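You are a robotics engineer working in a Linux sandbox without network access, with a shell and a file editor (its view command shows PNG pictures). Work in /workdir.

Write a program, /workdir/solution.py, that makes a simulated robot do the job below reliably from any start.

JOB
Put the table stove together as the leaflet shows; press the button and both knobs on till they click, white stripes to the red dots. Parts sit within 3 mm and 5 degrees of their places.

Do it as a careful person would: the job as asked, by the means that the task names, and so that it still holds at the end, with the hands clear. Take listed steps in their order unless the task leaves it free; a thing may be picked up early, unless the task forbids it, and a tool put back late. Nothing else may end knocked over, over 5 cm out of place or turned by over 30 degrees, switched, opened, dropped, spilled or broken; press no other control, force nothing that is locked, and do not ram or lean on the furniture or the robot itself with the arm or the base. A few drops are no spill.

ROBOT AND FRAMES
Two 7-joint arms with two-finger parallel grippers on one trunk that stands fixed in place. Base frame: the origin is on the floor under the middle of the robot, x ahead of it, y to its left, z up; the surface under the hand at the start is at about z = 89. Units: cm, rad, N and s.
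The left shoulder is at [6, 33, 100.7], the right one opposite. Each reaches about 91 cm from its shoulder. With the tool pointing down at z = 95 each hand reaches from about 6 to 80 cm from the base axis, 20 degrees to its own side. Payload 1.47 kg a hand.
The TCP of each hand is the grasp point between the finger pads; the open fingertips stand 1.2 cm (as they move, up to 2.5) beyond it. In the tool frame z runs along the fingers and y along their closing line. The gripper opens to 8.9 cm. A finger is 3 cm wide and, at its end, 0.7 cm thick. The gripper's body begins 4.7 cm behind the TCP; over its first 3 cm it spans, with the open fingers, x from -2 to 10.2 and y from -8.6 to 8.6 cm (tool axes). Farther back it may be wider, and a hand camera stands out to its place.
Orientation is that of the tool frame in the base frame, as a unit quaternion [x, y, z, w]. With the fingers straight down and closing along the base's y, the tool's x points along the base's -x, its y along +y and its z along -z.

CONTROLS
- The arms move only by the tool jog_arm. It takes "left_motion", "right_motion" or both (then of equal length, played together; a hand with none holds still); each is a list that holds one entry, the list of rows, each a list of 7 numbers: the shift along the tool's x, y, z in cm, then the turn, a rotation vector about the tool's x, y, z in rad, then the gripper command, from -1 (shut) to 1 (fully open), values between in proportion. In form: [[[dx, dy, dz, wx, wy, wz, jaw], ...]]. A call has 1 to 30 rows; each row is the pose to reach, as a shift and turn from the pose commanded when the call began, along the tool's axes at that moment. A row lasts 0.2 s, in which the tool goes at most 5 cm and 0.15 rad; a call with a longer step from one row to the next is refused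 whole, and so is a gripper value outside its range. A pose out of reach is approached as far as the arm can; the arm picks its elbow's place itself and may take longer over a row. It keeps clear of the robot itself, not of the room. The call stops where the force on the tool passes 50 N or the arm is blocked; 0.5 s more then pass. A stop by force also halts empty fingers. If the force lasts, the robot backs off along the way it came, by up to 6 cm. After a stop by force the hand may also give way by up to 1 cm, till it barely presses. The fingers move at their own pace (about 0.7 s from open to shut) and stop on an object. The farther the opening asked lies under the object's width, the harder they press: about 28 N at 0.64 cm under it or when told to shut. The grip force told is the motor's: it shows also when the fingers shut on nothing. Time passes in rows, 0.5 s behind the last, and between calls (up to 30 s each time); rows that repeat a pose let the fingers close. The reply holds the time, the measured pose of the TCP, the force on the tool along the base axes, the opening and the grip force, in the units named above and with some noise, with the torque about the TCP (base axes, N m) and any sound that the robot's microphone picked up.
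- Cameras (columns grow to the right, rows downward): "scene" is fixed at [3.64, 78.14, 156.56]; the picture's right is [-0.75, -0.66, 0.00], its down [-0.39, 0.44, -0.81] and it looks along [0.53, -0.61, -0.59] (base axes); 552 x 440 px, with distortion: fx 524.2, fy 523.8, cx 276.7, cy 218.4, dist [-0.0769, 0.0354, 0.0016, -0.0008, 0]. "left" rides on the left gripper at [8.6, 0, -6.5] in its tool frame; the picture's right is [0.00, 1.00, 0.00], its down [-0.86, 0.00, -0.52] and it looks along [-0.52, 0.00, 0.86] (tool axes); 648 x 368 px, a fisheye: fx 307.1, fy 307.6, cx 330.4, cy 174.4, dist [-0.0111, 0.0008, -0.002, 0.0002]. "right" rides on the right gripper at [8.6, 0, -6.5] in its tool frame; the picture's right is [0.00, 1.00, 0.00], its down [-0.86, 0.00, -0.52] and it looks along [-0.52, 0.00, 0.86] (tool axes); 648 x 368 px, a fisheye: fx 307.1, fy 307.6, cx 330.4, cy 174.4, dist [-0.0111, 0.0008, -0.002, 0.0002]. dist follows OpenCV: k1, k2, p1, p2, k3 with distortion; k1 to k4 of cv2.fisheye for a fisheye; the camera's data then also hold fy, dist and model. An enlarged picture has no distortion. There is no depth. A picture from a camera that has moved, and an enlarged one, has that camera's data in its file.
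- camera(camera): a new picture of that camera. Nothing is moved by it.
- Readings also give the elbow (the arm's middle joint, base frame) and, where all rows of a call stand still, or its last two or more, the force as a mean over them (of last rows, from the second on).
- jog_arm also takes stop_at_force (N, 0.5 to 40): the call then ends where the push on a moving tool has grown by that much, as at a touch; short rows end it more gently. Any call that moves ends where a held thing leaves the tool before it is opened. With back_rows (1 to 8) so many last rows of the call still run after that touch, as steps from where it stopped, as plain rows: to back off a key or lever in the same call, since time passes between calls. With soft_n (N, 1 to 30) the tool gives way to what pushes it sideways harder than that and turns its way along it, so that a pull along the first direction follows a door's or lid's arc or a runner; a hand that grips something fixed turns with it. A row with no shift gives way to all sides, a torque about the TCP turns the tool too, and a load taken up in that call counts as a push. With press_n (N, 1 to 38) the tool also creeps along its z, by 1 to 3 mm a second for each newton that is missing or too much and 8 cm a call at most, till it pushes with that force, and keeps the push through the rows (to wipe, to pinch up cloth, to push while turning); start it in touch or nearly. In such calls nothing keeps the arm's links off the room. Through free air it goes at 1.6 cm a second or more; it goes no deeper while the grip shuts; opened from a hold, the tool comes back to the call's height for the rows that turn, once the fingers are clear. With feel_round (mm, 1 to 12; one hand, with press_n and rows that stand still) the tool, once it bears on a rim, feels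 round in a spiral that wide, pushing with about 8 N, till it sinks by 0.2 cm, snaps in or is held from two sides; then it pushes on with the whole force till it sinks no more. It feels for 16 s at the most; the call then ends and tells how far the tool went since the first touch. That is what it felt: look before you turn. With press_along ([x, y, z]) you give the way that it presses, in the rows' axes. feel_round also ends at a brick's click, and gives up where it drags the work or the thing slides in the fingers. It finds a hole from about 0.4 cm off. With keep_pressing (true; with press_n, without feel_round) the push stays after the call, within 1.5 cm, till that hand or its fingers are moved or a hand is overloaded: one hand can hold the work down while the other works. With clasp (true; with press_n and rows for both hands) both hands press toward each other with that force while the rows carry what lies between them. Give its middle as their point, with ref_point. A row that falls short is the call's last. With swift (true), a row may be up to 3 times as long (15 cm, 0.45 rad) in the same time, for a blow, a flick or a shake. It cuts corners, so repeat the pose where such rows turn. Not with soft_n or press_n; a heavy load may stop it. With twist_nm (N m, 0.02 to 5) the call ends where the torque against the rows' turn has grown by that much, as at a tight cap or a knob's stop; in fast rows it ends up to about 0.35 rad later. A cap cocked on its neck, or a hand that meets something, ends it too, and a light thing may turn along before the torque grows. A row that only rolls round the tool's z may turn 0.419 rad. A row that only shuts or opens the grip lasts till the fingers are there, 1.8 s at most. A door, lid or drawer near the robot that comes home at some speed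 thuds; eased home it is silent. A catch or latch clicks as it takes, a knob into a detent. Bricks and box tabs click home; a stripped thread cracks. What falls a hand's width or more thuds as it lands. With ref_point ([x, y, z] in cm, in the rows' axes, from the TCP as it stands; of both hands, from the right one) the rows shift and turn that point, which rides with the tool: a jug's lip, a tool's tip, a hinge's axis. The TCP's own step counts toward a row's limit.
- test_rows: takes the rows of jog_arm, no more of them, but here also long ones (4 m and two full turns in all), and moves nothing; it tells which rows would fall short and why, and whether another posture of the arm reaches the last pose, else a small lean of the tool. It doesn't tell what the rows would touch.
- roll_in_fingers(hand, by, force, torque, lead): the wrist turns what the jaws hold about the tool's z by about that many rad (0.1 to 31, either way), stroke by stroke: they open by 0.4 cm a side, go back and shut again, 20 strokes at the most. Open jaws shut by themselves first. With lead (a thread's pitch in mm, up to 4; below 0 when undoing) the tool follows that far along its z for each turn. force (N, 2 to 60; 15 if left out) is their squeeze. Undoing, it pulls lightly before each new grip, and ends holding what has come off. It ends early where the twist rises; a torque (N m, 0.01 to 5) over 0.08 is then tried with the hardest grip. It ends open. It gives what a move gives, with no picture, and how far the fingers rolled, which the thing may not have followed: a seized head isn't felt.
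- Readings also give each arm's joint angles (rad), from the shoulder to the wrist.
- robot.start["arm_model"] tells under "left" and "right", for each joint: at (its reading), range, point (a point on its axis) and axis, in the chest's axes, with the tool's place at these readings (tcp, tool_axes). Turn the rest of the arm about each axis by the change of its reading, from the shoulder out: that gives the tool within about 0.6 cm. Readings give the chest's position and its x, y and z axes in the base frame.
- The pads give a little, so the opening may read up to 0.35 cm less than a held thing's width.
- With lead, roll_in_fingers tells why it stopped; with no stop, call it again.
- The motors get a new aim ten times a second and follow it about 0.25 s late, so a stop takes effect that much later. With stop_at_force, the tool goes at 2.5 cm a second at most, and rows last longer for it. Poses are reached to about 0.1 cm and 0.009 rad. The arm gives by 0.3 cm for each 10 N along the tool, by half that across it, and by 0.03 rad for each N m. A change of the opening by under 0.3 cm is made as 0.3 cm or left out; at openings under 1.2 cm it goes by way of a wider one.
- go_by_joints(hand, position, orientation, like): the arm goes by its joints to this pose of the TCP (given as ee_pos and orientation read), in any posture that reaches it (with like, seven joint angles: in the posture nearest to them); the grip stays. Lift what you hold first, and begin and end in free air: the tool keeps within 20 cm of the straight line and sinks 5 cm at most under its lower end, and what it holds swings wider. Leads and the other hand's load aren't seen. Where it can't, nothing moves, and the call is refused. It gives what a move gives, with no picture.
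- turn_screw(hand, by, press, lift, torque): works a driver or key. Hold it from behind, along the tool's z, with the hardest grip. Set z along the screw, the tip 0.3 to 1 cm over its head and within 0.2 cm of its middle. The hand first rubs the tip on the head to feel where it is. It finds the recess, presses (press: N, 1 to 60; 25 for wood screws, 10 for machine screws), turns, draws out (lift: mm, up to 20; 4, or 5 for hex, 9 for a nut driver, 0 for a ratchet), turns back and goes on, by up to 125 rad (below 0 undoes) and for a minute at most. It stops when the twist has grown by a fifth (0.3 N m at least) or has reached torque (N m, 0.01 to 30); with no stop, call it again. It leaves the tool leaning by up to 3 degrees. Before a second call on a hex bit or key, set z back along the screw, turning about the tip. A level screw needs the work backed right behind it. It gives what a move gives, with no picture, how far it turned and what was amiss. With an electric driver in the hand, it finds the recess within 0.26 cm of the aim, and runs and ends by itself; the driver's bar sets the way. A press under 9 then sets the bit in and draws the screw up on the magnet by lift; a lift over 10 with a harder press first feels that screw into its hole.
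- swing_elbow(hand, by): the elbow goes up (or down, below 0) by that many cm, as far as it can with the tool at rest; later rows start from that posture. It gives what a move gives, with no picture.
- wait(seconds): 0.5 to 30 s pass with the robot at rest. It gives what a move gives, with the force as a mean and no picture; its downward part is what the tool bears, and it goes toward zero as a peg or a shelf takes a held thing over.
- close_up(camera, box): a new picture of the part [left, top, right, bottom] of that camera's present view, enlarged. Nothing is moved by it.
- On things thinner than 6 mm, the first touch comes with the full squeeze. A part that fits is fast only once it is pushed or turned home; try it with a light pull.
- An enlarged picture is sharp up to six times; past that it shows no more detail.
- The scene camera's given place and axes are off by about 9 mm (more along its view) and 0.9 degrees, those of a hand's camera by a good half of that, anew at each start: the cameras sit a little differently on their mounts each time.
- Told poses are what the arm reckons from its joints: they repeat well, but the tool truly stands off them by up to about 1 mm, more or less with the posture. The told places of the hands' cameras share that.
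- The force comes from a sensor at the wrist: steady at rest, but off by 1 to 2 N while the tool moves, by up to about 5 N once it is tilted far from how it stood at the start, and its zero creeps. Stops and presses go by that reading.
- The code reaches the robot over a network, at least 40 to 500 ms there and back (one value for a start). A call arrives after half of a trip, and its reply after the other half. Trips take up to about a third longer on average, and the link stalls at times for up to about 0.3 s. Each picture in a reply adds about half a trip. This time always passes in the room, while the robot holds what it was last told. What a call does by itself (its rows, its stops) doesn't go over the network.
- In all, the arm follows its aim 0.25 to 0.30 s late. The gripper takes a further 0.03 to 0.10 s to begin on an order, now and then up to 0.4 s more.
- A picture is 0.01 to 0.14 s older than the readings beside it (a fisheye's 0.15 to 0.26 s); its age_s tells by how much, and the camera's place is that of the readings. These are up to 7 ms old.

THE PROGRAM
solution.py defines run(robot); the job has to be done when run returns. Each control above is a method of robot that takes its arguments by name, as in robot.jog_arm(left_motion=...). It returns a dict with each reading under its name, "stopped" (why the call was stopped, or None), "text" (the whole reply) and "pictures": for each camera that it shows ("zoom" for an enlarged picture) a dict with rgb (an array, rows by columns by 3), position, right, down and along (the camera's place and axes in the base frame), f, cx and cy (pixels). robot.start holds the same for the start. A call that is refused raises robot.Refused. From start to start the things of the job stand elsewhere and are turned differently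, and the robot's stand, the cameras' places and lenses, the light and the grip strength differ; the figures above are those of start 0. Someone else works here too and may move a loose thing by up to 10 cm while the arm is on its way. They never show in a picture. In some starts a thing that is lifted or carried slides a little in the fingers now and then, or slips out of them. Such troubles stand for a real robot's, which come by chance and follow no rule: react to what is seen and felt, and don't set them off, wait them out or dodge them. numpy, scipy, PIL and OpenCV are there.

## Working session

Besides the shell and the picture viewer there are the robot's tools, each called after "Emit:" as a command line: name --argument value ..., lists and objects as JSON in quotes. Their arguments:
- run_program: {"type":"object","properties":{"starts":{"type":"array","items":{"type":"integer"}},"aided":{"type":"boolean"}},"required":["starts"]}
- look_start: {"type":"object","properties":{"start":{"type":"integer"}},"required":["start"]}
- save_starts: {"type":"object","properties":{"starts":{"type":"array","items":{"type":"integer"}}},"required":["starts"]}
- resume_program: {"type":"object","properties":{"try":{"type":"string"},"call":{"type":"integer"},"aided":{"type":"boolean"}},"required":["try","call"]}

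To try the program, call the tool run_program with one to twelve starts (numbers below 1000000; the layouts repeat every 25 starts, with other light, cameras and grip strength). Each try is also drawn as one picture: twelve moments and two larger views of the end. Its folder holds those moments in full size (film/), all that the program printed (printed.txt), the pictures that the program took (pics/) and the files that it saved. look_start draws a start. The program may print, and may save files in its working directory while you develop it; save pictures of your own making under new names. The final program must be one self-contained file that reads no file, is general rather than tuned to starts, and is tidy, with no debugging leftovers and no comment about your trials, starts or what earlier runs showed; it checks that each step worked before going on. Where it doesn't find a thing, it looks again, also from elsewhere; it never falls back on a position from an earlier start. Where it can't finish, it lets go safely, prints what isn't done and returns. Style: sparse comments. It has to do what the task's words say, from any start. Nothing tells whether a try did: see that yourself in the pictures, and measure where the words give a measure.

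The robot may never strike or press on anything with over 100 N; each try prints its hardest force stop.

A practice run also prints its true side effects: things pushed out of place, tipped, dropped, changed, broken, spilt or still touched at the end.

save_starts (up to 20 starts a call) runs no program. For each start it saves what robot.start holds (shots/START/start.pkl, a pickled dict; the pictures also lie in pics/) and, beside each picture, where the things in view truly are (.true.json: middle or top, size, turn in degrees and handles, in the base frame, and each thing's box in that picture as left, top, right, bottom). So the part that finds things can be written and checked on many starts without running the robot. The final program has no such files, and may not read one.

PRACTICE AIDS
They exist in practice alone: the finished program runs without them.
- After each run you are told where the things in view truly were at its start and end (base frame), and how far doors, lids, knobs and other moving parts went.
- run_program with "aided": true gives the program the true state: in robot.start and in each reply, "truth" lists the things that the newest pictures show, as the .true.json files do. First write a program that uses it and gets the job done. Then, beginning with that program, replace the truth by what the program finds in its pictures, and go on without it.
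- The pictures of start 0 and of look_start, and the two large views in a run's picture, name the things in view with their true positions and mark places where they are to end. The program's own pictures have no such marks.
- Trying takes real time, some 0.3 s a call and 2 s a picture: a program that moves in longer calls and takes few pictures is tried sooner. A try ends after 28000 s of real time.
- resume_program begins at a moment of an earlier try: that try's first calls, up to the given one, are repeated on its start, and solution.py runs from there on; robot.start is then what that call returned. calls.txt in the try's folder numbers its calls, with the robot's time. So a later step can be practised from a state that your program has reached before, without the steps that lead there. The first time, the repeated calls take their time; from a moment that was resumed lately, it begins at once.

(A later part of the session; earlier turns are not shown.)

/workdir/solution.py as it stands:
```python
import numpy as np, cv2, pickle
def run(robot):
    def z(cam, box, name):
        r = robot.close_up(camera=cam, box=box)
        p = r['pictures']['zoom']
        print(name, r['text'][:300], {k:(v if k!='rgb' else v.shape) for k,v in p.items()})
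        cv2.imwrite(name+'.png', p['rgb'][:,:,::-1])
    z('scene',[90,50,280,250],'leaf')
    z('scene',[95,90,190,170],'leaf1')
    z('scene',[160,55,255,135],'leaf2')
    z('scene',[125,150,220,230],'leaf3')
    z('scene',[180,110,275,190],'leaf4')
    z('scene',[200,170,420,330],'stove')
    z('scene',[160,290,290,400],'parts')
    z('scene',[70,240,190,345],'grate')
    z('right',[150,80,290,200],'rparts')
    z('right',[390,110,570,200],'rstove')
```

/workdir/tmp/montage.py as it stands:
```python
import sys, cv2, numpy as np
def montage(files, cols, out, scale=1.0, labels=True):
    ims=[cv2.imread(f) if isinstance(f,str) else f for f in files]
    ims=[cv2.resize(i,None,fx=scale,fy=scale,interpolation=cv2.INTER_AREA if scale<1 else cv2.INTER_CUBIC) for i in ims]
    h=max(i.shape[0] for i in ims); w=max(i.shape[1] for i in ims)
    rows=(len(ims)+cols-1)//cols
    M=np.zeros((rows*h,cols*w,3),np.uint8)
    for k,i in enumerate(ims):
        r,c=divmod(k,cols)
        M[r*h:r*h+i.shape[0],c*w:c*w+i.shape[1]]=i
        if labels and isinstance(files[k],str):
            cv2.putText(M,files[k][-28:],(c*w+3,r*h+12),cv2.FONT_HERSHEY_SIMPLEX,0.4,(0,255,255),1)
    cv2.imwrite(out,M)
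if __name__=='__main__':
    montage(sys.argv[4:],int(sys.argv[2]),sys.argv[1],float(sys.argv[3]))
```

View /workdir/tmp/m.png

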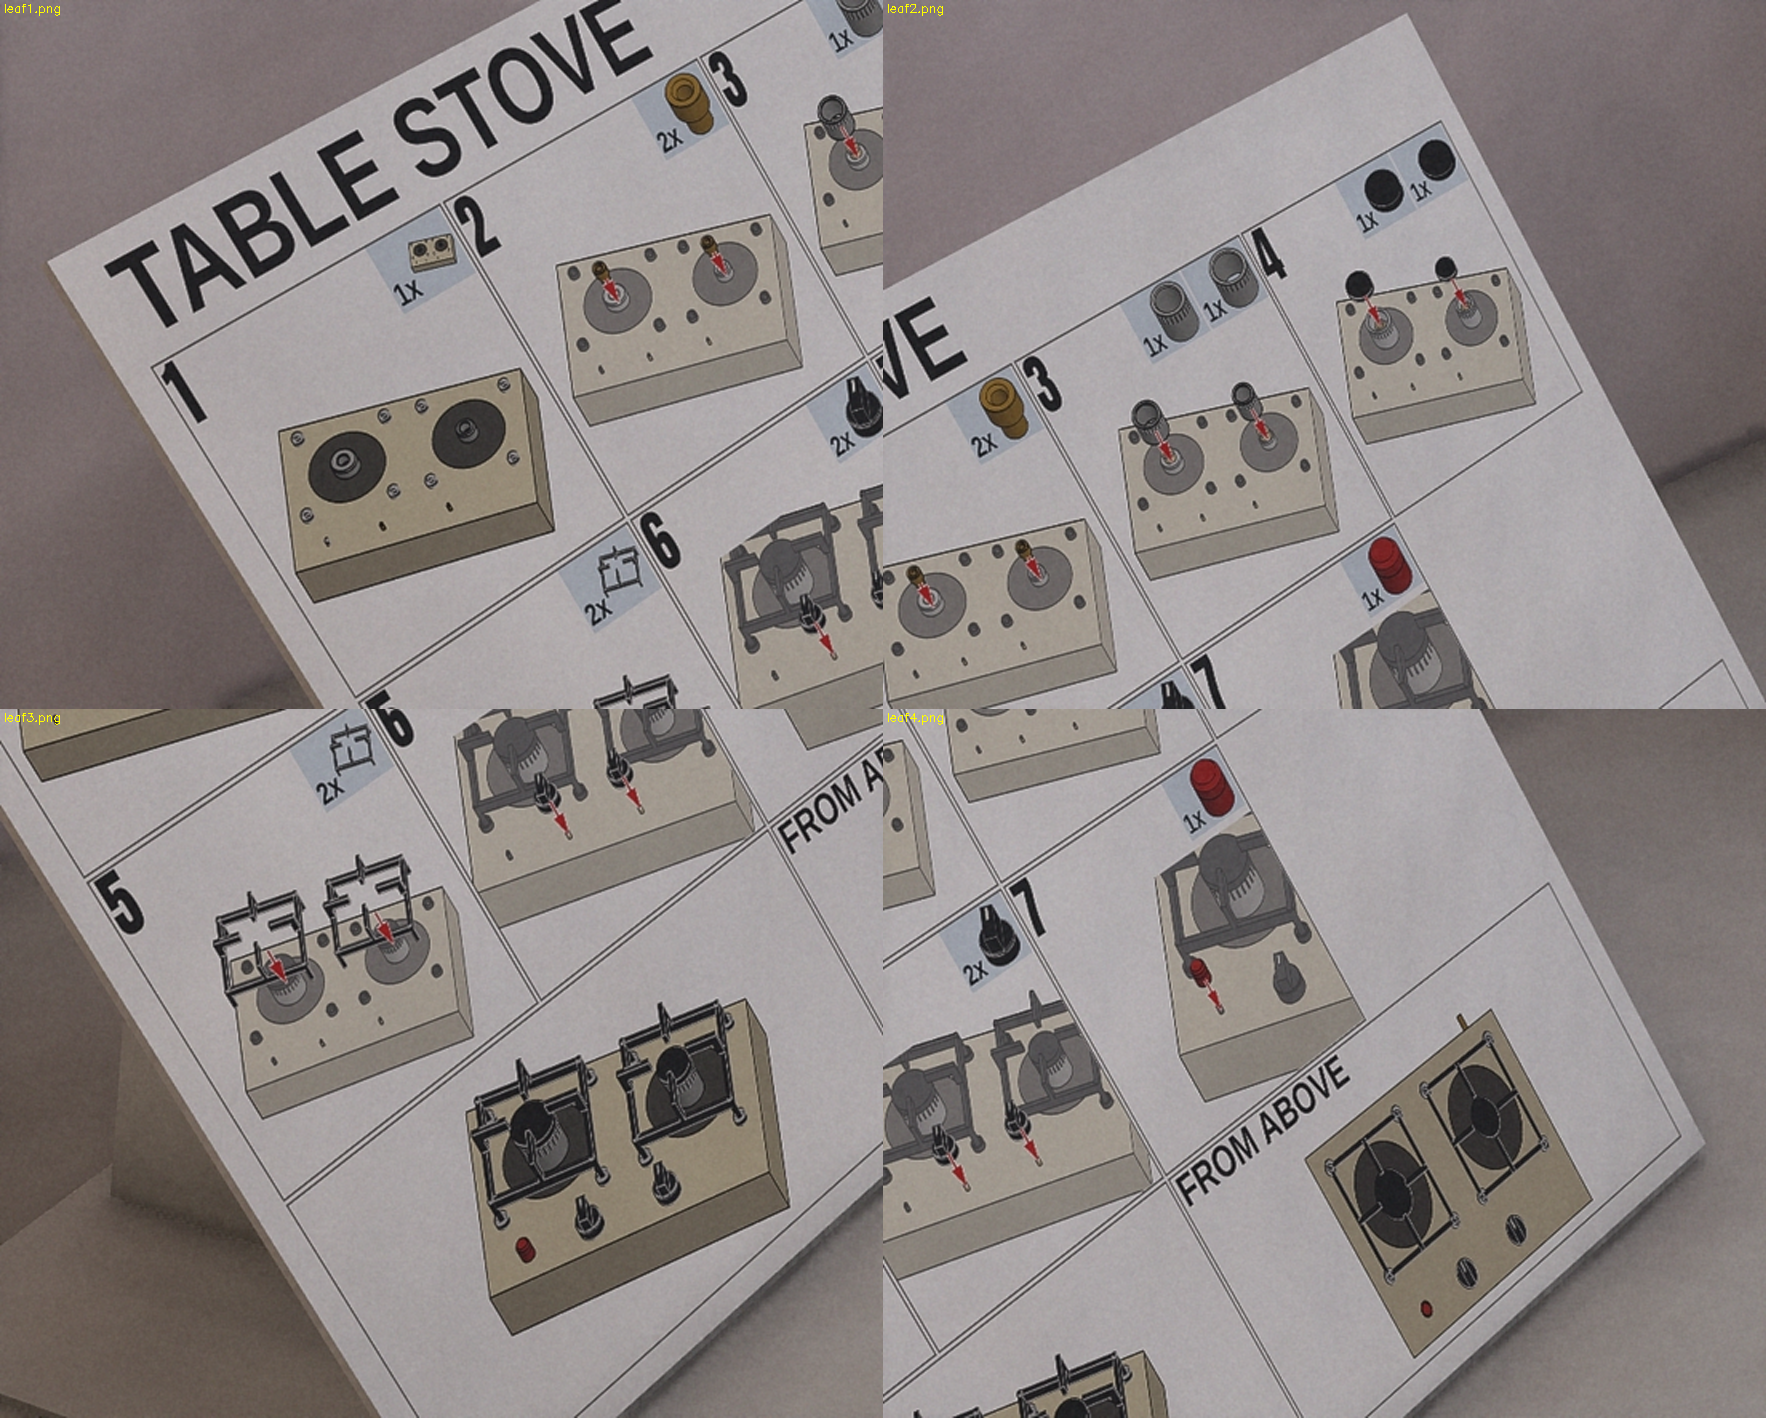

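View /workdir/tmp/m2.png

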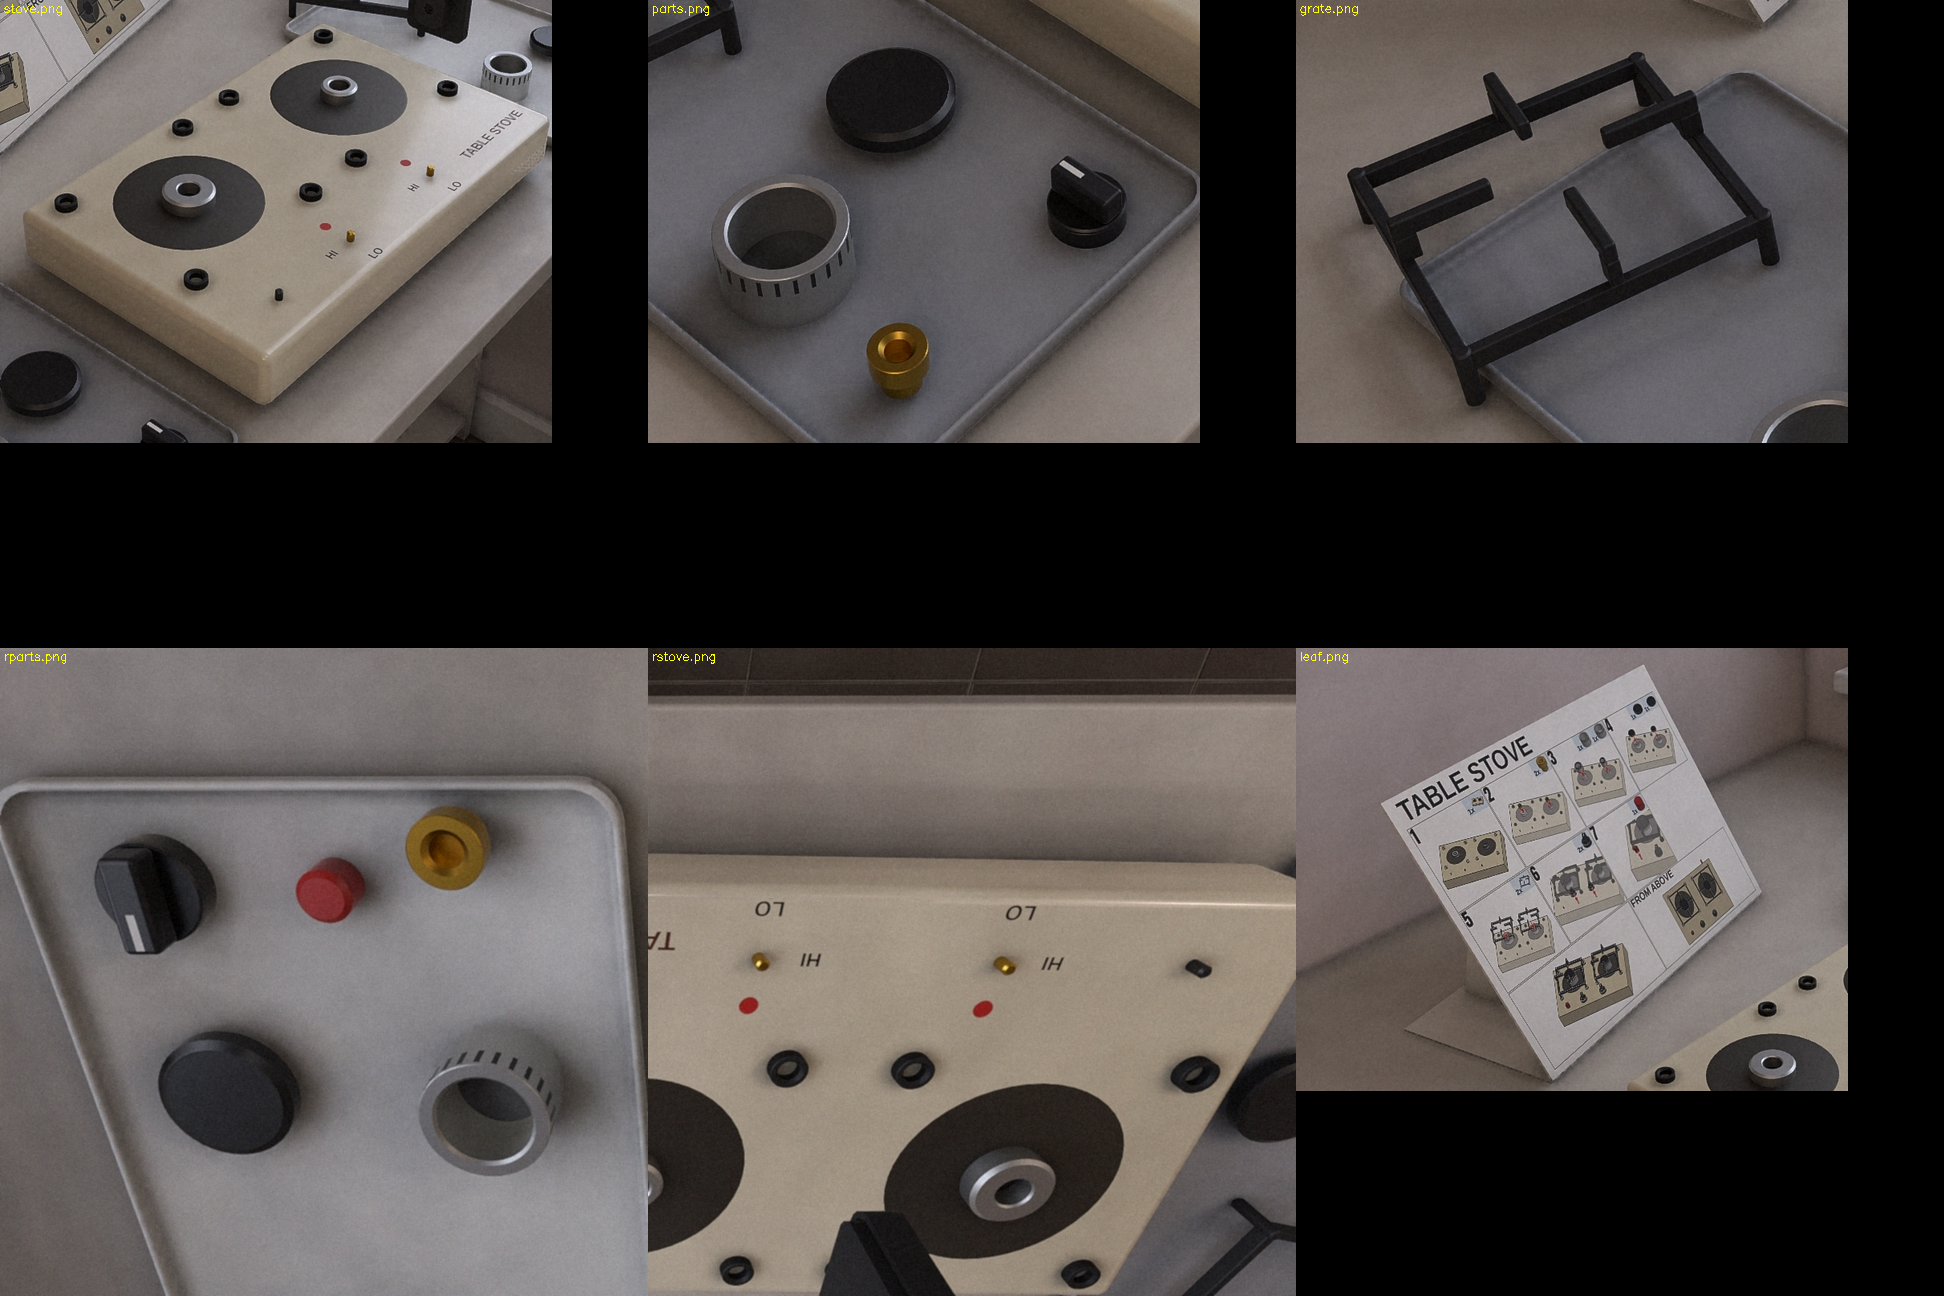

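```bash
cd /workdir
cat > tmp/explib.py <<'E'
import numpy as np, cv2, pickle, math
from scipy.spatial.transform import Rotation as Rot
DOWN = np.diag([-1.0, 1.0, -1.0])
def down(yaw, pitch=0.0):
    return Rot.from_euler('z', yaw).as_matrix() @ DOWN @ Rot.from_euler('y', pitch).as_matrix()
class B:
    def __init__(s, robot):
        s.robot = robot; s.r = robot.start; s.jaw = {'left':1.0,'right':1.0}; s.log=[]
    def pose(s, h):
        return np.array(s.r[h+'_ee_pos'],float), Rot.from_quat(s.r[h+'_orientation']).as_matrix()
    def move(s, h, p, R=None, jaw=None, step=4.0, hold=0, **kw):
        p0,R0 = s.pose(h)
        if R is None: R=R0
        if jaw is not None: s.jaw[h]=jaw
        d = R0.T@(np.array(p,float)-p0); w = Rot.from_matrix(R0.T@R).as_rotvec()
        n = max(1,int(math.ceil(max(np.linalg.norm(d)/step, np.linalg.norm(w)/0.13))))
        if n>26:
            s.move(h,(p0+np.array(p))/2,R0@Rot.from_rotvec(w/2).as_matrix(),step=step)
            return s.move(h,p,R,step=step,hold=hold,**kw)
        rows=[[*(d*k/n),*(w*k/n),s.jaw[h]] for k in range(1,n+1)]
        rows+= [rows[-1]]*hold
        rows=[[float(x) for x in r] for r in rows]
        s.r = s.robot.jog_arm(**{h+'_motion':[rows]},**kw)
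        p1,R1=s.pose(h)
        print('move',h,'t',s.r['t'],'p',p1,'err',np.round(p1-p,2),np.round(Rot.from_matrix(R1@R.T).as_rotvec(),4),'F',s.r[h+'_contact_force'],'w',s.r[h+'_gripper_width'],s.r[h+'_grasp_force'],'stop',s.r['stopped'],list(s.r.get('pictures',{}) or {}))
        return s.r
    def shot(s,h,name):
        r=s.robot.camera(camera=h); p=dict(r['pictures'][h]); s.keep(h,name,p,r); return p
    def zoom(s,h,box,name):
        r=s.robot.close_up(camera=h,box=[int(b) for b in box]); p=dict(r['pictures']['zoom']); s.keep(h,name,p,r); return p
    def keep(s,h,name,p,r):
        p['name']=name; p['hand']=h
        if h!='scene': p['pose']=s.pose(h); p['width']=s.r[h+'_gripper_width']
        p['truth']=r.get('truth')
        s.log.append(p)
    def save(s):
        pickle.dump(s.log,open('log.pkl','wb'))
    def zoom_at(s,h,X,half,name):
        p,R=s.pose(h)
        q=R.T@(np.array(X,float)-p)-np.array([8.6,0,-6.5])
        c=np.array([q[1],-0.855*q[0]-0.518*q[2],-0.518*q[0]+0.855*q[2]])
        r=math.hypot(c[0],c[1]); th=math.atan2(r,c[2])
        u=330+307*th*c[0]/max(r,1e-6); v=174+307*th*c[1]/max(r,1e-6)
        k=max(54,307*half/np.linalg.norm(c))
        return s.zoom(h,[max(0,u-k),max(0,v-k),min(648,u+k),min(368,v+k)],name)
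E
cat tmp/explib.py > solution.py; cat >> solution.py <<'E'
def run(robot):
    b=B(robot)
    r=robot.camera(camera='right'); print({k:(v if k not in('pictures','truth') else '..') for k,v in r.items()})
    b.move('left',[35,45,120],down(0))
    print(b.r['text'])
    h='right'
    def view(X,yaw,dist,name,pitch=0,ang=0.35):
        R=down(yaw,pitch)
        dirn=R@np.array([-math.sin(ang),0,math.cos(ang)])
        cam=np.array(X)-dist*dirn
        b.move(h,cam-R@np.array([8.6,0,-6.5]),R,hold=2)
        b.shot(h,name)
    for k,yaw in enumerate([0,0.8,1.5,-0.7]):
        view([53,6,95],yaw,26,'st%d'%k)
    for k,(X,yaw) in enumerate([([56,-1,95],0),([56,-1,95],1.2),([56,17,95],0),([56,17,95],1.2),([45,4,95],0),([45,4,95],1.2),([45,14,95],0),([45,14,95],1.2),([45,22,95],0.3)]):
        view(X,yaw,16,'near%d'%k)
        b.zoom_at(h,X,7 if k<4 else 4,'nearz%d'%k)
    b.move(h,[45,-15,115],down(0))
    for nm,X,half in [('tube',[40.3,-19.3,90.5],2),('button',[42,-23.7,90.1],2),('knob',[42,-29.5,90.6],3),('crown',[49.5,-19.2,90.9],3.5),('lid',[49.5,-28.8,90.1],3.5),('grate',[69.9,-26.5,92],11)]:
        view(X,0,18 if nm!='grate' else 26,nm); b.zoom_at(h,X,half,nm+'z')
    b.move(h,[40,-30,118],down(0))
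    h='left'
    for k,yaw in enumerate([0,-0.8,-1.5,0.7]):
        view([53,12,95],yaw,26,'lst%d'%k)
    b.save()
E
```

```text
(no output)
```

Emit:
run_program --starts '[0]' --aided true

```text
start 0: the program ran to its end; ended at 63 s after 65 calls; force stops 0; side effects: none; picture: runs/003_start0/film.png
truly, at the start (base frame, cm): table stove middle [54.3, 8.6, 92.6], turned -91.0 degrees; brass mixing tube middle [44.4, 46.5, 90.5], turned -90.0 degrees; large burner crown middle [51.9, 45.7, 90.9], turned -90.0 degrees; large burner lid middle [55.1, 36.6, 90.1], turned 111.0 degrees; stove grate middle [72.0, 43.6, 91.8], turned 166.0 degrees; brass mixing tube middle [40.3, -19.3, 90.5], turned -174.0 degrees; small burner crown middle [49.5, -19.2, 90.9], turned -90.0 degrees; small burner lid middle [49.5, -28.8, 90.1], turned -90.0 degrees; stove grate middle [69.9, -26.5, 91.8], turned -159.0 degrees; stove knob middle [44.4, 35.5, 90.6], turned -90.0 degrees; stove knob middle [42.0, -29.5, 90.6], turned -90.0 degrees; igniter button middle [42.0, -23.7, 90.1], turned -90.0 degrees; white stove parts tray middle [55.5, -24.0, 89.5], turned -90.0 degrees
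truly, at the end (base frame, cm): table stove middle [54.3, 8.6, 92.6], turned -91.0 degrees; brass mixing tube middle [44.4, 46.5, 90.5], turned -90.0 degrees; large burner crown middle [51.9, 45.7, 90.9], turned -90.0 degrees; large burner lid middle [55.1, 36.6, 90.1], turned 111.0 degrees; stove grate middle [72.0, 43.6, 91.8], turned 166.0 degrees; brass mixing tube middle [40.3, -19.3, 90.5], turned -174.0 degrees; small burner crown middle [49.5, -19.2, 90.9], turned -90.0 degrees; small burner lid middle [49.5, -28.8, 90.1], turned -90.0 degrees; stove grate middle [69.9, -26.5, 91.8], turned -159.0 degrees; stove knob middle [44.4, 35.5, 90.6], turned -90.0 degrees; stove knob middle [42.0, -29.5, 90.6], turned -90.0 degrees; igniter button middle [42.0, -23.7, 90.1], turned -90.0 degrees; white stove parts tray middle [55.5, -24.0, 89.5], turned -90.0 degrees; grey stove parts tray middle [57.9, 40.9, 89.5], turned -90.0 degrees; table stove leaflet middle [90.9, 9.3, 102.3], turned -78.0 degrees
 0.2, -0.2] w 8.88 0.0 stop None []
move right t 32.6 p [ 46.12  16.94 103.46] err [-0.01  0.04 -0.07] [ 0.0017  0.0011 -0.0018] F [-0.4, 0.1, -0.1] w 8.88 0.0 stop None []
move right t 34.4 p [ 46.73  19.3  103.54] err [-1.24 -3.62  0.01] [ 0.0026 -0.0037  0.5145] F [-0.4, 0.5, 0.1] w 8.88 0.1 stop None []
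move right t 37.7 p [ 44.97 -15.06 115.06] err [-0.03 -0.06  0.06] [-0.004 -0.006 -0.006] F [-0.2, 0.2, -0.2] w 8.88 0.1 stop None []
move right t 39.6 p [ 43.7  -17.14 107.32] err [0.97 2.16 6.41] [-0.01  -0.006 -0.004] F [0.1, -1.0, -1.3] w 8.88 0.1 stop stopped in row 4 (right hand): the arm was blocked (upper arm on something outside); the commanded pose is now the measured one []
move right t 41.6 p [ 43.38 -15.92 107.89] err [-1.05  7.78  7.38] [-0.014 -0.014  0.014] F [-0.2, 0.1, 0.0] w 8.88 0.1 stop stopped in row 2 (right hand): the arm was blocked (forearm on something outside); the commanded pose is now the measured one []
move right t 42.9 p [ 43.45 -17.15 107.41] err [-0.98 12.35  6.4 ] [-0.018 -0.016  0.022] F [0.1, 0.2, -0.2] w 8.88 0.2 stop stopped in row 2 (right hand): the arm was blocked (forearm on something outside); the commanded pose is now the measured one []
move right t 45.1 p [ 44.63 -15.97 107.39] err [-7.3   3.23  6.08] [-0.02  -0.034  0.024] F [0.0, 0.5, -0.2] w 8.88 0.1 stop stopped in row 3 (right hand): the arm was blocked (forearm on something outside); the commanded pose is now the measured one []
move right t 46.4 p [ 45.48 -17.17 106.87] err [-6.45 11.63  6.36] [-0.024 -0.038  0.026] F [0.0, 0.2, 0.0] w 8.88 0.1 stop stopped in row 3 (right hand): the arm was blocked (forearm on something outside); the commanded pose is now the measured one []
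move right t 48.8 p [ 68.44 -26.28 109.7 ] err [-1.14  0.22 -0.22] [0.    0.002 0.004] F [-0.3, 0.3, -0.6] w 8.88 0.1 stop None []
move right t 51.6 p [ 40.04 -29.89 117.97] err [ 0.04  0.11 -0.03] [ 0.002 -0.006 -0.002] F [-0.3, -0.1, 0.2] w 8.88 0.0 stop None []
move left t 54.6 p [ 52.74  12.   112.92] err [ 0.06  0.   -0.  ] [0. 0. 0.] F [0.3, -0.1, 0.2] w 8.88 0.1 stop None []
move left t 57.7 p [ 52.75  12.26 112.95] err [-0.03  0.03  0.03] [ 0.0011 -0.0026  0.0033] F [0.2, -0.3, -0.3] w 8.88 0.0 stop None []
move left t 59.0 p [ 52.76  12.31 112.9 ] err [-0.22 -0.   -0.02] [-0.0058  0.0026  0.4322] F [0.4, 0.2, 0.0] w 8.88 0.0 stop None []
move left t 63.0 p [ 52.83  11.81 112.85] err [ 0.07  0.01 -0.07] [0.0038 0.0014 0.0004] F [0.4, -0.1, -0.1] w 8.88 0.0 stop None []
```

```bash
cd /workdir; head -c 7000 runs/003_start0/printed.txt | cut -c1-330; head -20 runs/003_start0/calls.txt
```

```text
{'stopped': None, 'text': 'taken', 'taken': '', 'truth': '..', 'pictures': '..'}
move left t 2.0 p [ 35.03  44.98 119.97] err [ 0.03 -0.02 -0.03] [-0.004  0.     0.   ] F [0.2, -0.4, -0.1] w 8.88 0.0 stop None []
t: 2.0
left_ee_pos: [35.03, 44.98, 119.97]
left_orientation: [0.0, 1.0, -0.002, 0.0]
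left_contact_force: [0.2, -0.4, -0.1]
left_ft_torque: [0.04, 0.03, 0.0]
left_gripper_width: 8.88
left_grasp_force: 0.0
left_joint angles: [1.086, -0.834, -0.698, 1.735, -0.56, 2.037, -2.845]
left_elbow: [0.09, 51.4, 123.4]
right_ee_pos: [38.35, -7.99, 119.64]
right_orientation: [0.0, 1.0, 0.0, 0.001]
right_contact_force: [0.0, -0.3, -0.3]
right_ft_torque: [0.03, 0.0, 0.0]
right_gripper_width: 8.88
right_grasp_force: 0.1
right_joint angles: [0.59, -0.143, 0.059, 1.531, 0.009, 1.754, -2.492]
right_elbow: [6.6, -32.2, 130.4]
left joints allow a turn about the tool's z of: [0.873, -6.283]
chest position: [-0.01, 0.0, 100.72]
chest axes: [[1.0, 0.0, 0.0], [0.0, 1.0, 0.0001], [0.0, -0.0001, 1.0]]
move right t 4.3 p [ 52.67   5.98 112.88] err [-0.01 -0.02 -0.04] [ 0.    -0.002  0.   ] F [0.2, 0.3, 0.0] w 8.88 0.1 stop None []
move right t 7.0 p [ 52.78   5.74 112.95] err [-0.   -0.03  0.03] [0.0011 0.0026 0.0011] F [-0.1, 0.3, -0.2] w 8.88 0.0 stop None []
move right t 8.0 p [ 52.76   5.78 112.94] err [-0.22  0.09  0.02] [-0.0013  0.0044 -0.681 ] F [0.2, 0.1, -0.1] w 8.88 0.0 stop None []
move right t 11.6 p [ 52.68   6.21 112.88] err [-0.08  0.01 -0.04] [ 0.0038 -0.0014 -0.0004] F [0.2, 0.0, -0.4] w 8.88 0.1 stop None []
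move right t 14.0 p [ 59.1   -1.   103.51] err [-0.01  0.   -0.02] [0.006 0.004 0.004] F [0.0, 0.3, -0.1] w 8.88 0.1 stop None []
move right t 17.1 p [ 57.53   1.34 103.43] err [ 0.4  -0.56 -0.1 ] [-0.0017 -0.0011 -0.1877] F [0.0, 0.2, -0.1] w 8.88 0.1 stop None []
move right t 18.9 p [ 58.05   7.86 103.51] err [-1.06 -9.14 -0.02] [-0.002   0.      0.5866] F [0.2, -0.3, -0.5] w 8.88 0.0 stop None []
move right t 20.1 p [ 57.99   7.96 103.53] err [  0.86 -11.94   0.  ] [-0.0022 -0.004  -0.6052] F [-0.1, 0.3, -0.1] w 8.88 0.1 stop None []
move right t 22.5 p [ 48.1    3.97 103.53] err [-0.01 -0.03  0.  ] [ 0.006  0.004 -0.002] F [0.1, 0.2, -0.1] w 8.88 0.0 stop None []
move right t 25.9 p [ 46.1    6.96 103.45] err [-0.03  0.06 -0.08] [-0.0023  0.0033 -0.0018] F [0.2, 0.1, -0.4] w 8.88 0.0 stop None []
move right t 29.3 p [ 48.13  13.99 103.6 ] err [ 0.02 -0.01  0.07] [-0.004  0.     0.002] F [0.2, 0.2, -0.2] w 8.88 0.0 stop None []
move right t 32.6 p [ 46.12  16.94 103.46] err [-0.01  0.04 -0.07] [ 0.0017  0.0011 -0.0018] F [-0.4, 0.1, -0.1] w 8.88 0.0 stop None []
move right t 34.4 p [ 46.73  19.3  103.54] err [-1.24 -3.62  0.01] [ 0.0026 -0.0037  0.5145] F [-0.4, 0.5, 0.1] w 8.88 0.1 stop None []
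move right t 37.7 p [ 44.97 -15.06 115.06] err [-0.03 -0.06  0.06] [-0.004 -0.006 -0.006] F [-0.2, 0.2, -0.2] w 8.88 0.1 stop None []
move right t 39.6 p [ 43.7  -17.14 107.32] err [0.97 2.16 6.41] [-0.01  -0.006 -0.004] F [0.1, -1.0, -1.3] w 8.88 0.1 stop stopped in row 4 (right hand): the arm was blocked (upper arm on something outside); the commanded pose is now the measured one []
move right t 41.6 p [ 43.38 -15.92 107.89] err [-1.05  7.78  7.38] [-0.014 -0.014  0.014] F [-0.2, 0.1, 0.0] w 8.88 0.1 stop stopped in row 2 (right hand): the arm was blocked (forearm on something outside); the commanded pose is now the measured one []
move right t 42.9 p [ 43.45 -17.15 107.41] err [-0.98 12.35  6.4 ] [-0.018 -0.016  0.022] F [0.1, 0.2, -0.2] w 8.88 0.2 stop stopped in row 2 (right hand): the arm was blocked (forearm on something outside); the commanded pose is now the measured one []
move right t 45.1 p [ 44.63 -15.97 107.39] err [-7.3   3.23  6.08] [-0.02  -0.034  0.024] F [0.0, 0.5, -0.2] w 8.88 0.1 stop stopped in row 3 (right hand): the arm was blocked (forearm on something outside); the commanded pose is now the measured one []
move right t 46.4 p [ 45.48 -17.17 106.87] err [-6.45 11.63  6.36] [-0.024 -0.038  0.026] F [0.0, 0.2, 0.0] w 8.88 0.1 stop stopped in row 3 (right hand): the arm was blocked (forearm on something outside); the commanded pose is now the measured one []
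move right t 48.8 p [ 68.44 -26.28 109.7 ] err [-1.14  0.22 -0.22] [0.    0.002 0.004] F [-0.3, 0.3, -0.6] w 8.88 0.1 stop None []
move right t 51.6 p [ 40.04 -29.89 117.97] err [ 0.04  0.11 -0.03] [ 0.002 -0.006 -0.002] F [-0.3, -0.1, 0.2] w 8.88 0.0 stop None []
move left t 54.6 p [ 52.74  12.   112.92] err [ 0.06  0.   -0.  ] [0. 0. 0.] F [0.3, -0.1, 0.2] w 8.88 0.1 stop None []
move left t 57.7 p [ 52.75  12.26 112.95] err [-0.03  0.03  0.03] [ 0.0011 -0.0026  0.0033] F [0.2, -0.3, -0.3] w 8.88 0.0 stop None []
move left t 59.0 p [ 52.76  12.31 112.9 ] err [-0.22 -0.   -0.02] [-0.0058  0.0026  0.4322] F [0.4, 0.2, 0.0] w 8.88 0.0 stop None []
move left t 63.0 p [ 52.83  11.81 112.85] err [ 0.07  0.01 -0.07] [0.0038 0.0014 0.0004] F [0.4, -0.1, -0.1] w 8.88 0.0 stop None []
1 0.1 s camera
2 2.0 s jog_arm
3 4.3 s jog_arm
4 4.4 s camera
5 7.0 s jog_arm
6 7.1 s camera
7 8.0 s jog_arm
8 8.1 s camera
9 11.6 s jog_arm
10 11.7 s camera
11 14.0 s jog_arm
12 14.1 s camera
13 14.2 s close_up
14 17.1 s jog_arm
15 17.2 s camera
16 17.3 s close_up
17 18.9 s jog_arm
18 19.0 s camera
19 19.2 s close_up
20 20.1 s jog_arm
```

View /workdir/runs/003_start0/film.png

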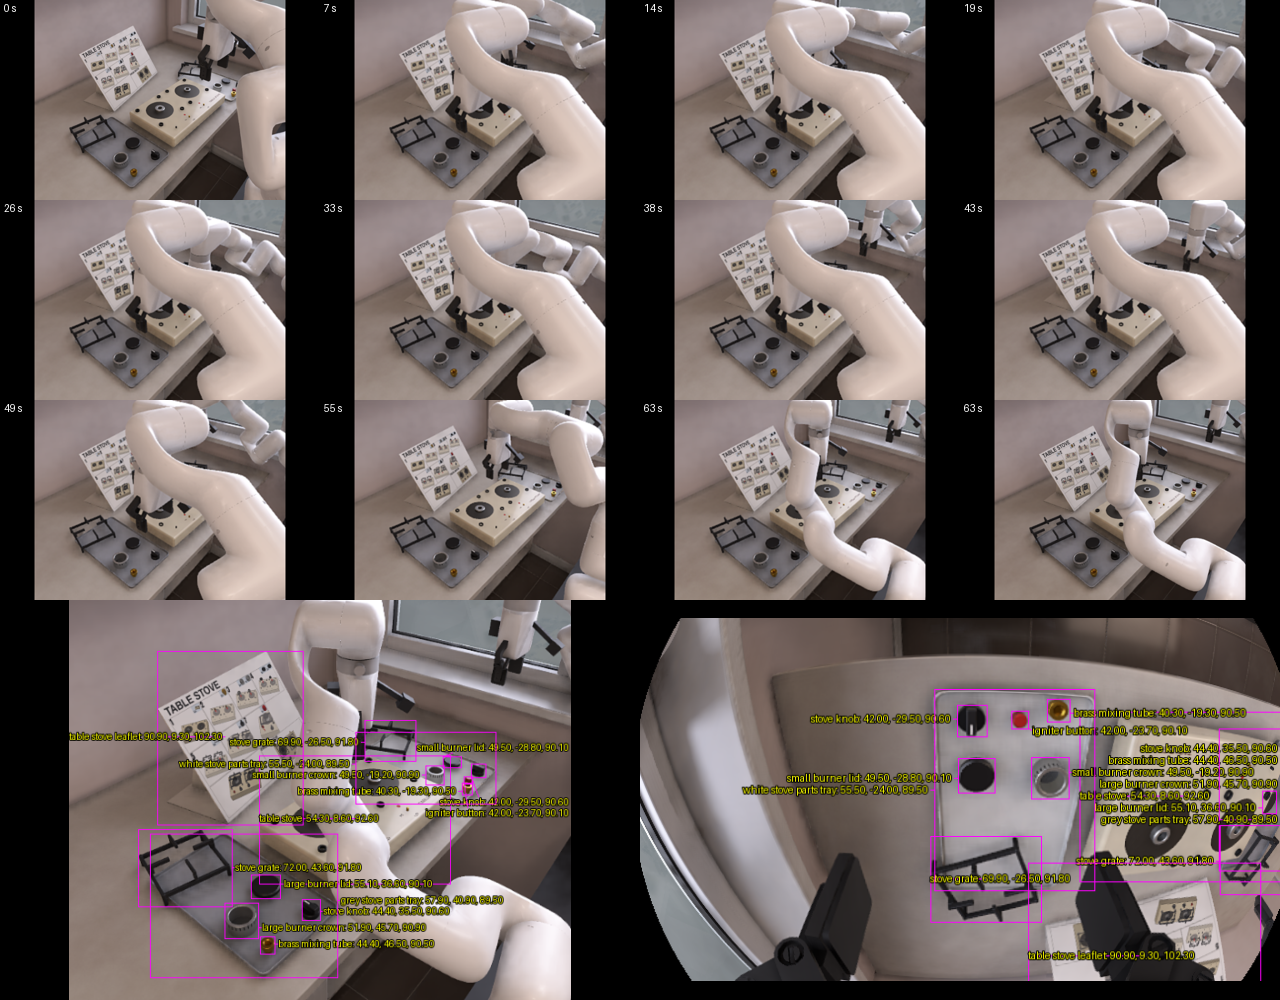

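```bash
cd /workdir; python3 - <<'E'
import pickle,cv2,sys
sys.path.insert(0,'tmp')
from montage import montage
L=pickle.load(open('runs/003_start0/log.pkl','rb'))
D={p['name']:p for p in L}
print(list(D))
im=lambda n:D[n]['rgb'][:,:,::-1].copy()
montage([im(n) for n in ['st0','st1','st3','near0','near4','lst0']],3,'tmp/m.png')
montage([im(n) for n in ['nearz0','nearz4','nearz5','nearz7','knobz','gratez']],3,'tmp/m2.png')
for n in ['st0','nearz0','nearz4']:
    print({k:v for k,v in D[n].items() if k not in('rgb','truth')})
print(D['nearz4']['truth'])
E
```

```text
['st0', 'st1', 'st2', 'st3', 'near0', 'nearz0', 'near1', 'nearz1', 'near2', 'nearz2', 'near3', 'nearz3', 'near4', 'nearz4', 'near5', 'nearz5', 'near6', 'nearz6', 'near7', 'nearz7', 'near8', 'nearz8', 'tube', 'tubez', 'button', 'buttonz', 'knob', 'knobz', 'crown', 'crownz', 'lid', 'lidz', 'grate', 'gratez', 'lst0', 'lst1', 'lst2', 'lst3']
{'position': array([ 44.  ,   5.97, 119.21]), 'right': array([ 2.e-04,  1.e+00, -0.e+00]), 'down': array([ 8.549e-01, -1.000e-04,  5.188e-01]), 'along': array([ 5.188e-01, -1.000e-04, -8.549e-01]), 'f': 307.1, 'cx': 330.4, 'cy': 174.4, 'fy': 307.6, 'dist': array([-0.0111,  0.0008, -0.002 ,  0.0002]), 'model': 'fisheye', 'age_s': 0.185, 'name': 'st0', 'hand': 'right', 'pose': (array([ 52.67,   5.98, 112.88]), array([[-0.999998,  0.      ,  0.002   ],
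       [ 0.      ,  1.      ,  0.      ],
       [-0.002   ,  0.      , -0.999998]])), 'width': 8.88}
{'position': array([ 50.44,  -1.08, 109.86]), 'right': array([-0.0023,  1.    ,  0.0043]), 'down': array([ 8.573e-01, -2.000e-04,  5.147e-01]), 'along': array([ 0.5147,  0.005 , -0.8573]), 'f': 603.6, 'cx': 329.1, 'cy': 453.7, 'age_s': 0.192, 'name': 'nearz0', 'hand': 'right', 'pose': (array([ 59.1 ,  -1.  , 103.51]), array([[-0.999984  , -0.00398793, -0.00401193],
       [-0.00401193,  0.999974  ,  0.0059919 ],
       [ 0.00398793,  0.0060079 , -0.999974  ]])), 'width': 8.88}
{'position': array([ 39.46,   3.95, 109.88]), 'right': array([0.0028, 1.    , 0.005 ]), 'down': array([ 0.8572, -0.0049,  0.5149]), 'along': array([ 0.5149,  0.0028, -0.8572]), 'f': 1174.4, 'cx': 329.8, 'cy': 578.0, 'age_s': 0.195, 'name': 'nearz4', 'hand': 'right', 'pose': (array([ 48.1 ,   3.97, 103.53]), array([[-0.99999   ,  0.00201197, -0.00399394],
       [ 0.00198797,  0.99998   ,  0.00600392],
       [ 0.00400594,  0.00599592, -0.999974  ]])), 'width': 8.88}
[{'name': 'table stove', 'centre': [54.3, 8.6, 92.6], 'size': [39.0, 26.8, 7.2], 'yaw': -91.0, 'tilt': 0, 'foot_top_z': [89.0, 96.2]}, {'name': 'brass mixing tube', 'centre': [44.4, 46.5, 90.5], 'size': [2.2, 2.2, 2.2], 'yaw': -90.0, 'tilt': 0, 'foot_top_z': [89.4, 91.6]}, {'name': 'large burner crown', 'centre': [51.9, 45.7, 90.9], 'size': [5.4, 5.4, 3.0], 'yaw': -90.0, 'tilt': 0, 'foot_top_z': [89.4, 92.4]}, {'name': 'large burner lid', 'centre': [55.1, 36.6, 90.1], 'size': [5.8, 5.8, 1.5], 'yaw': 111.0, 'tilt': 0, 'foot_top_z': [89.4, 90.9]}, {'name': 'stove grate', 'centre': [72.0, 43.6, 91.8], 'size': [14.4, 14.4, 5.2], 'yaw': 166.0, 'tilt': 1, 'foot_top_z': [89.0, 94.6]}, {'name': 'brass mixing tube', 'centre': [40.3, -19.3, 90.5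], 'size': [2.2, 2.2, 2.2], 'yaw': -174.0, 'tilt': 0, 'foot_top_z': [89.4, 91.6]}, {'name': 'small burner crown', 'centre': [49.5, -19.2, 90.9], 'size': [4.3, 4.3, 3.0], 'yaw': -90.0, 'tilt': 0, 'foot_top_z': [89.4, 92.4]}, {'name': 'small burner lid', 'centre': [49.5, -28.8, 90.1], 'size': [4.7, 4.7, 1.5], 'yaw': -90.0, 'tilt': 0, 'foot_top_z': [89.4, 90.9]}, {'name': 'stove grate', 'centre': [69.9, -26.5, 91.8], 'size': [14.4, 14.4, 5.2], 'yaw': -159.0, 'tilt': 1, 'foot_top_z': [89.0, 94.6]}, {'name': 'stove knob', 'centre': [44.4, 35.5, 90.6], 'size': [3.4, 3.4, 2.4], 'yaw': -90.0, 'tilt': 0, 'foot_top_z': [89.4, 91.8]}, {'name': 'stove knob', 'centre': [42.0, -29.5, 90.6], 'size': [3.4, 3.4, 2.4], 'yaw': -90.0, 'tilt': 0, 'foot_top_z': [89.4, 91.8]}, {'name': 'igniter button', 'centre': [42.0, -23.7, 90.1], 'size': [1.8, 1.8, 1.5], 'yaw': -90.0, 'tilt': 0, 'foot_top_z': [89.4, 90.9]}, {'name': 'white stove parts tray', 'centre': [55.5, -24.0, 89.5], 'size': [20.0, 34.0, 1.1], 'yaw': -90.0, 'tilt': 0, 'foot_top_z': [89.0, 90.1]}, {'name': 'grey stove parts tray', 'centre': [57.9, 40.9, 89.5], 'size': [20.0, 34.0, 1.1], 'yaw': -90.0, 'tilt': 0, 'foot_top_z': [89.0, 90.1]}, {'name': 'table stove leaflet', 'centre': [90.9, 9.3, 102.3], 'size': [42.0, 19.3, 26.5], 'yaw': -78.0, 'tilt': 0, 'foot_top_z': [89.0, 115.5]}]
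```

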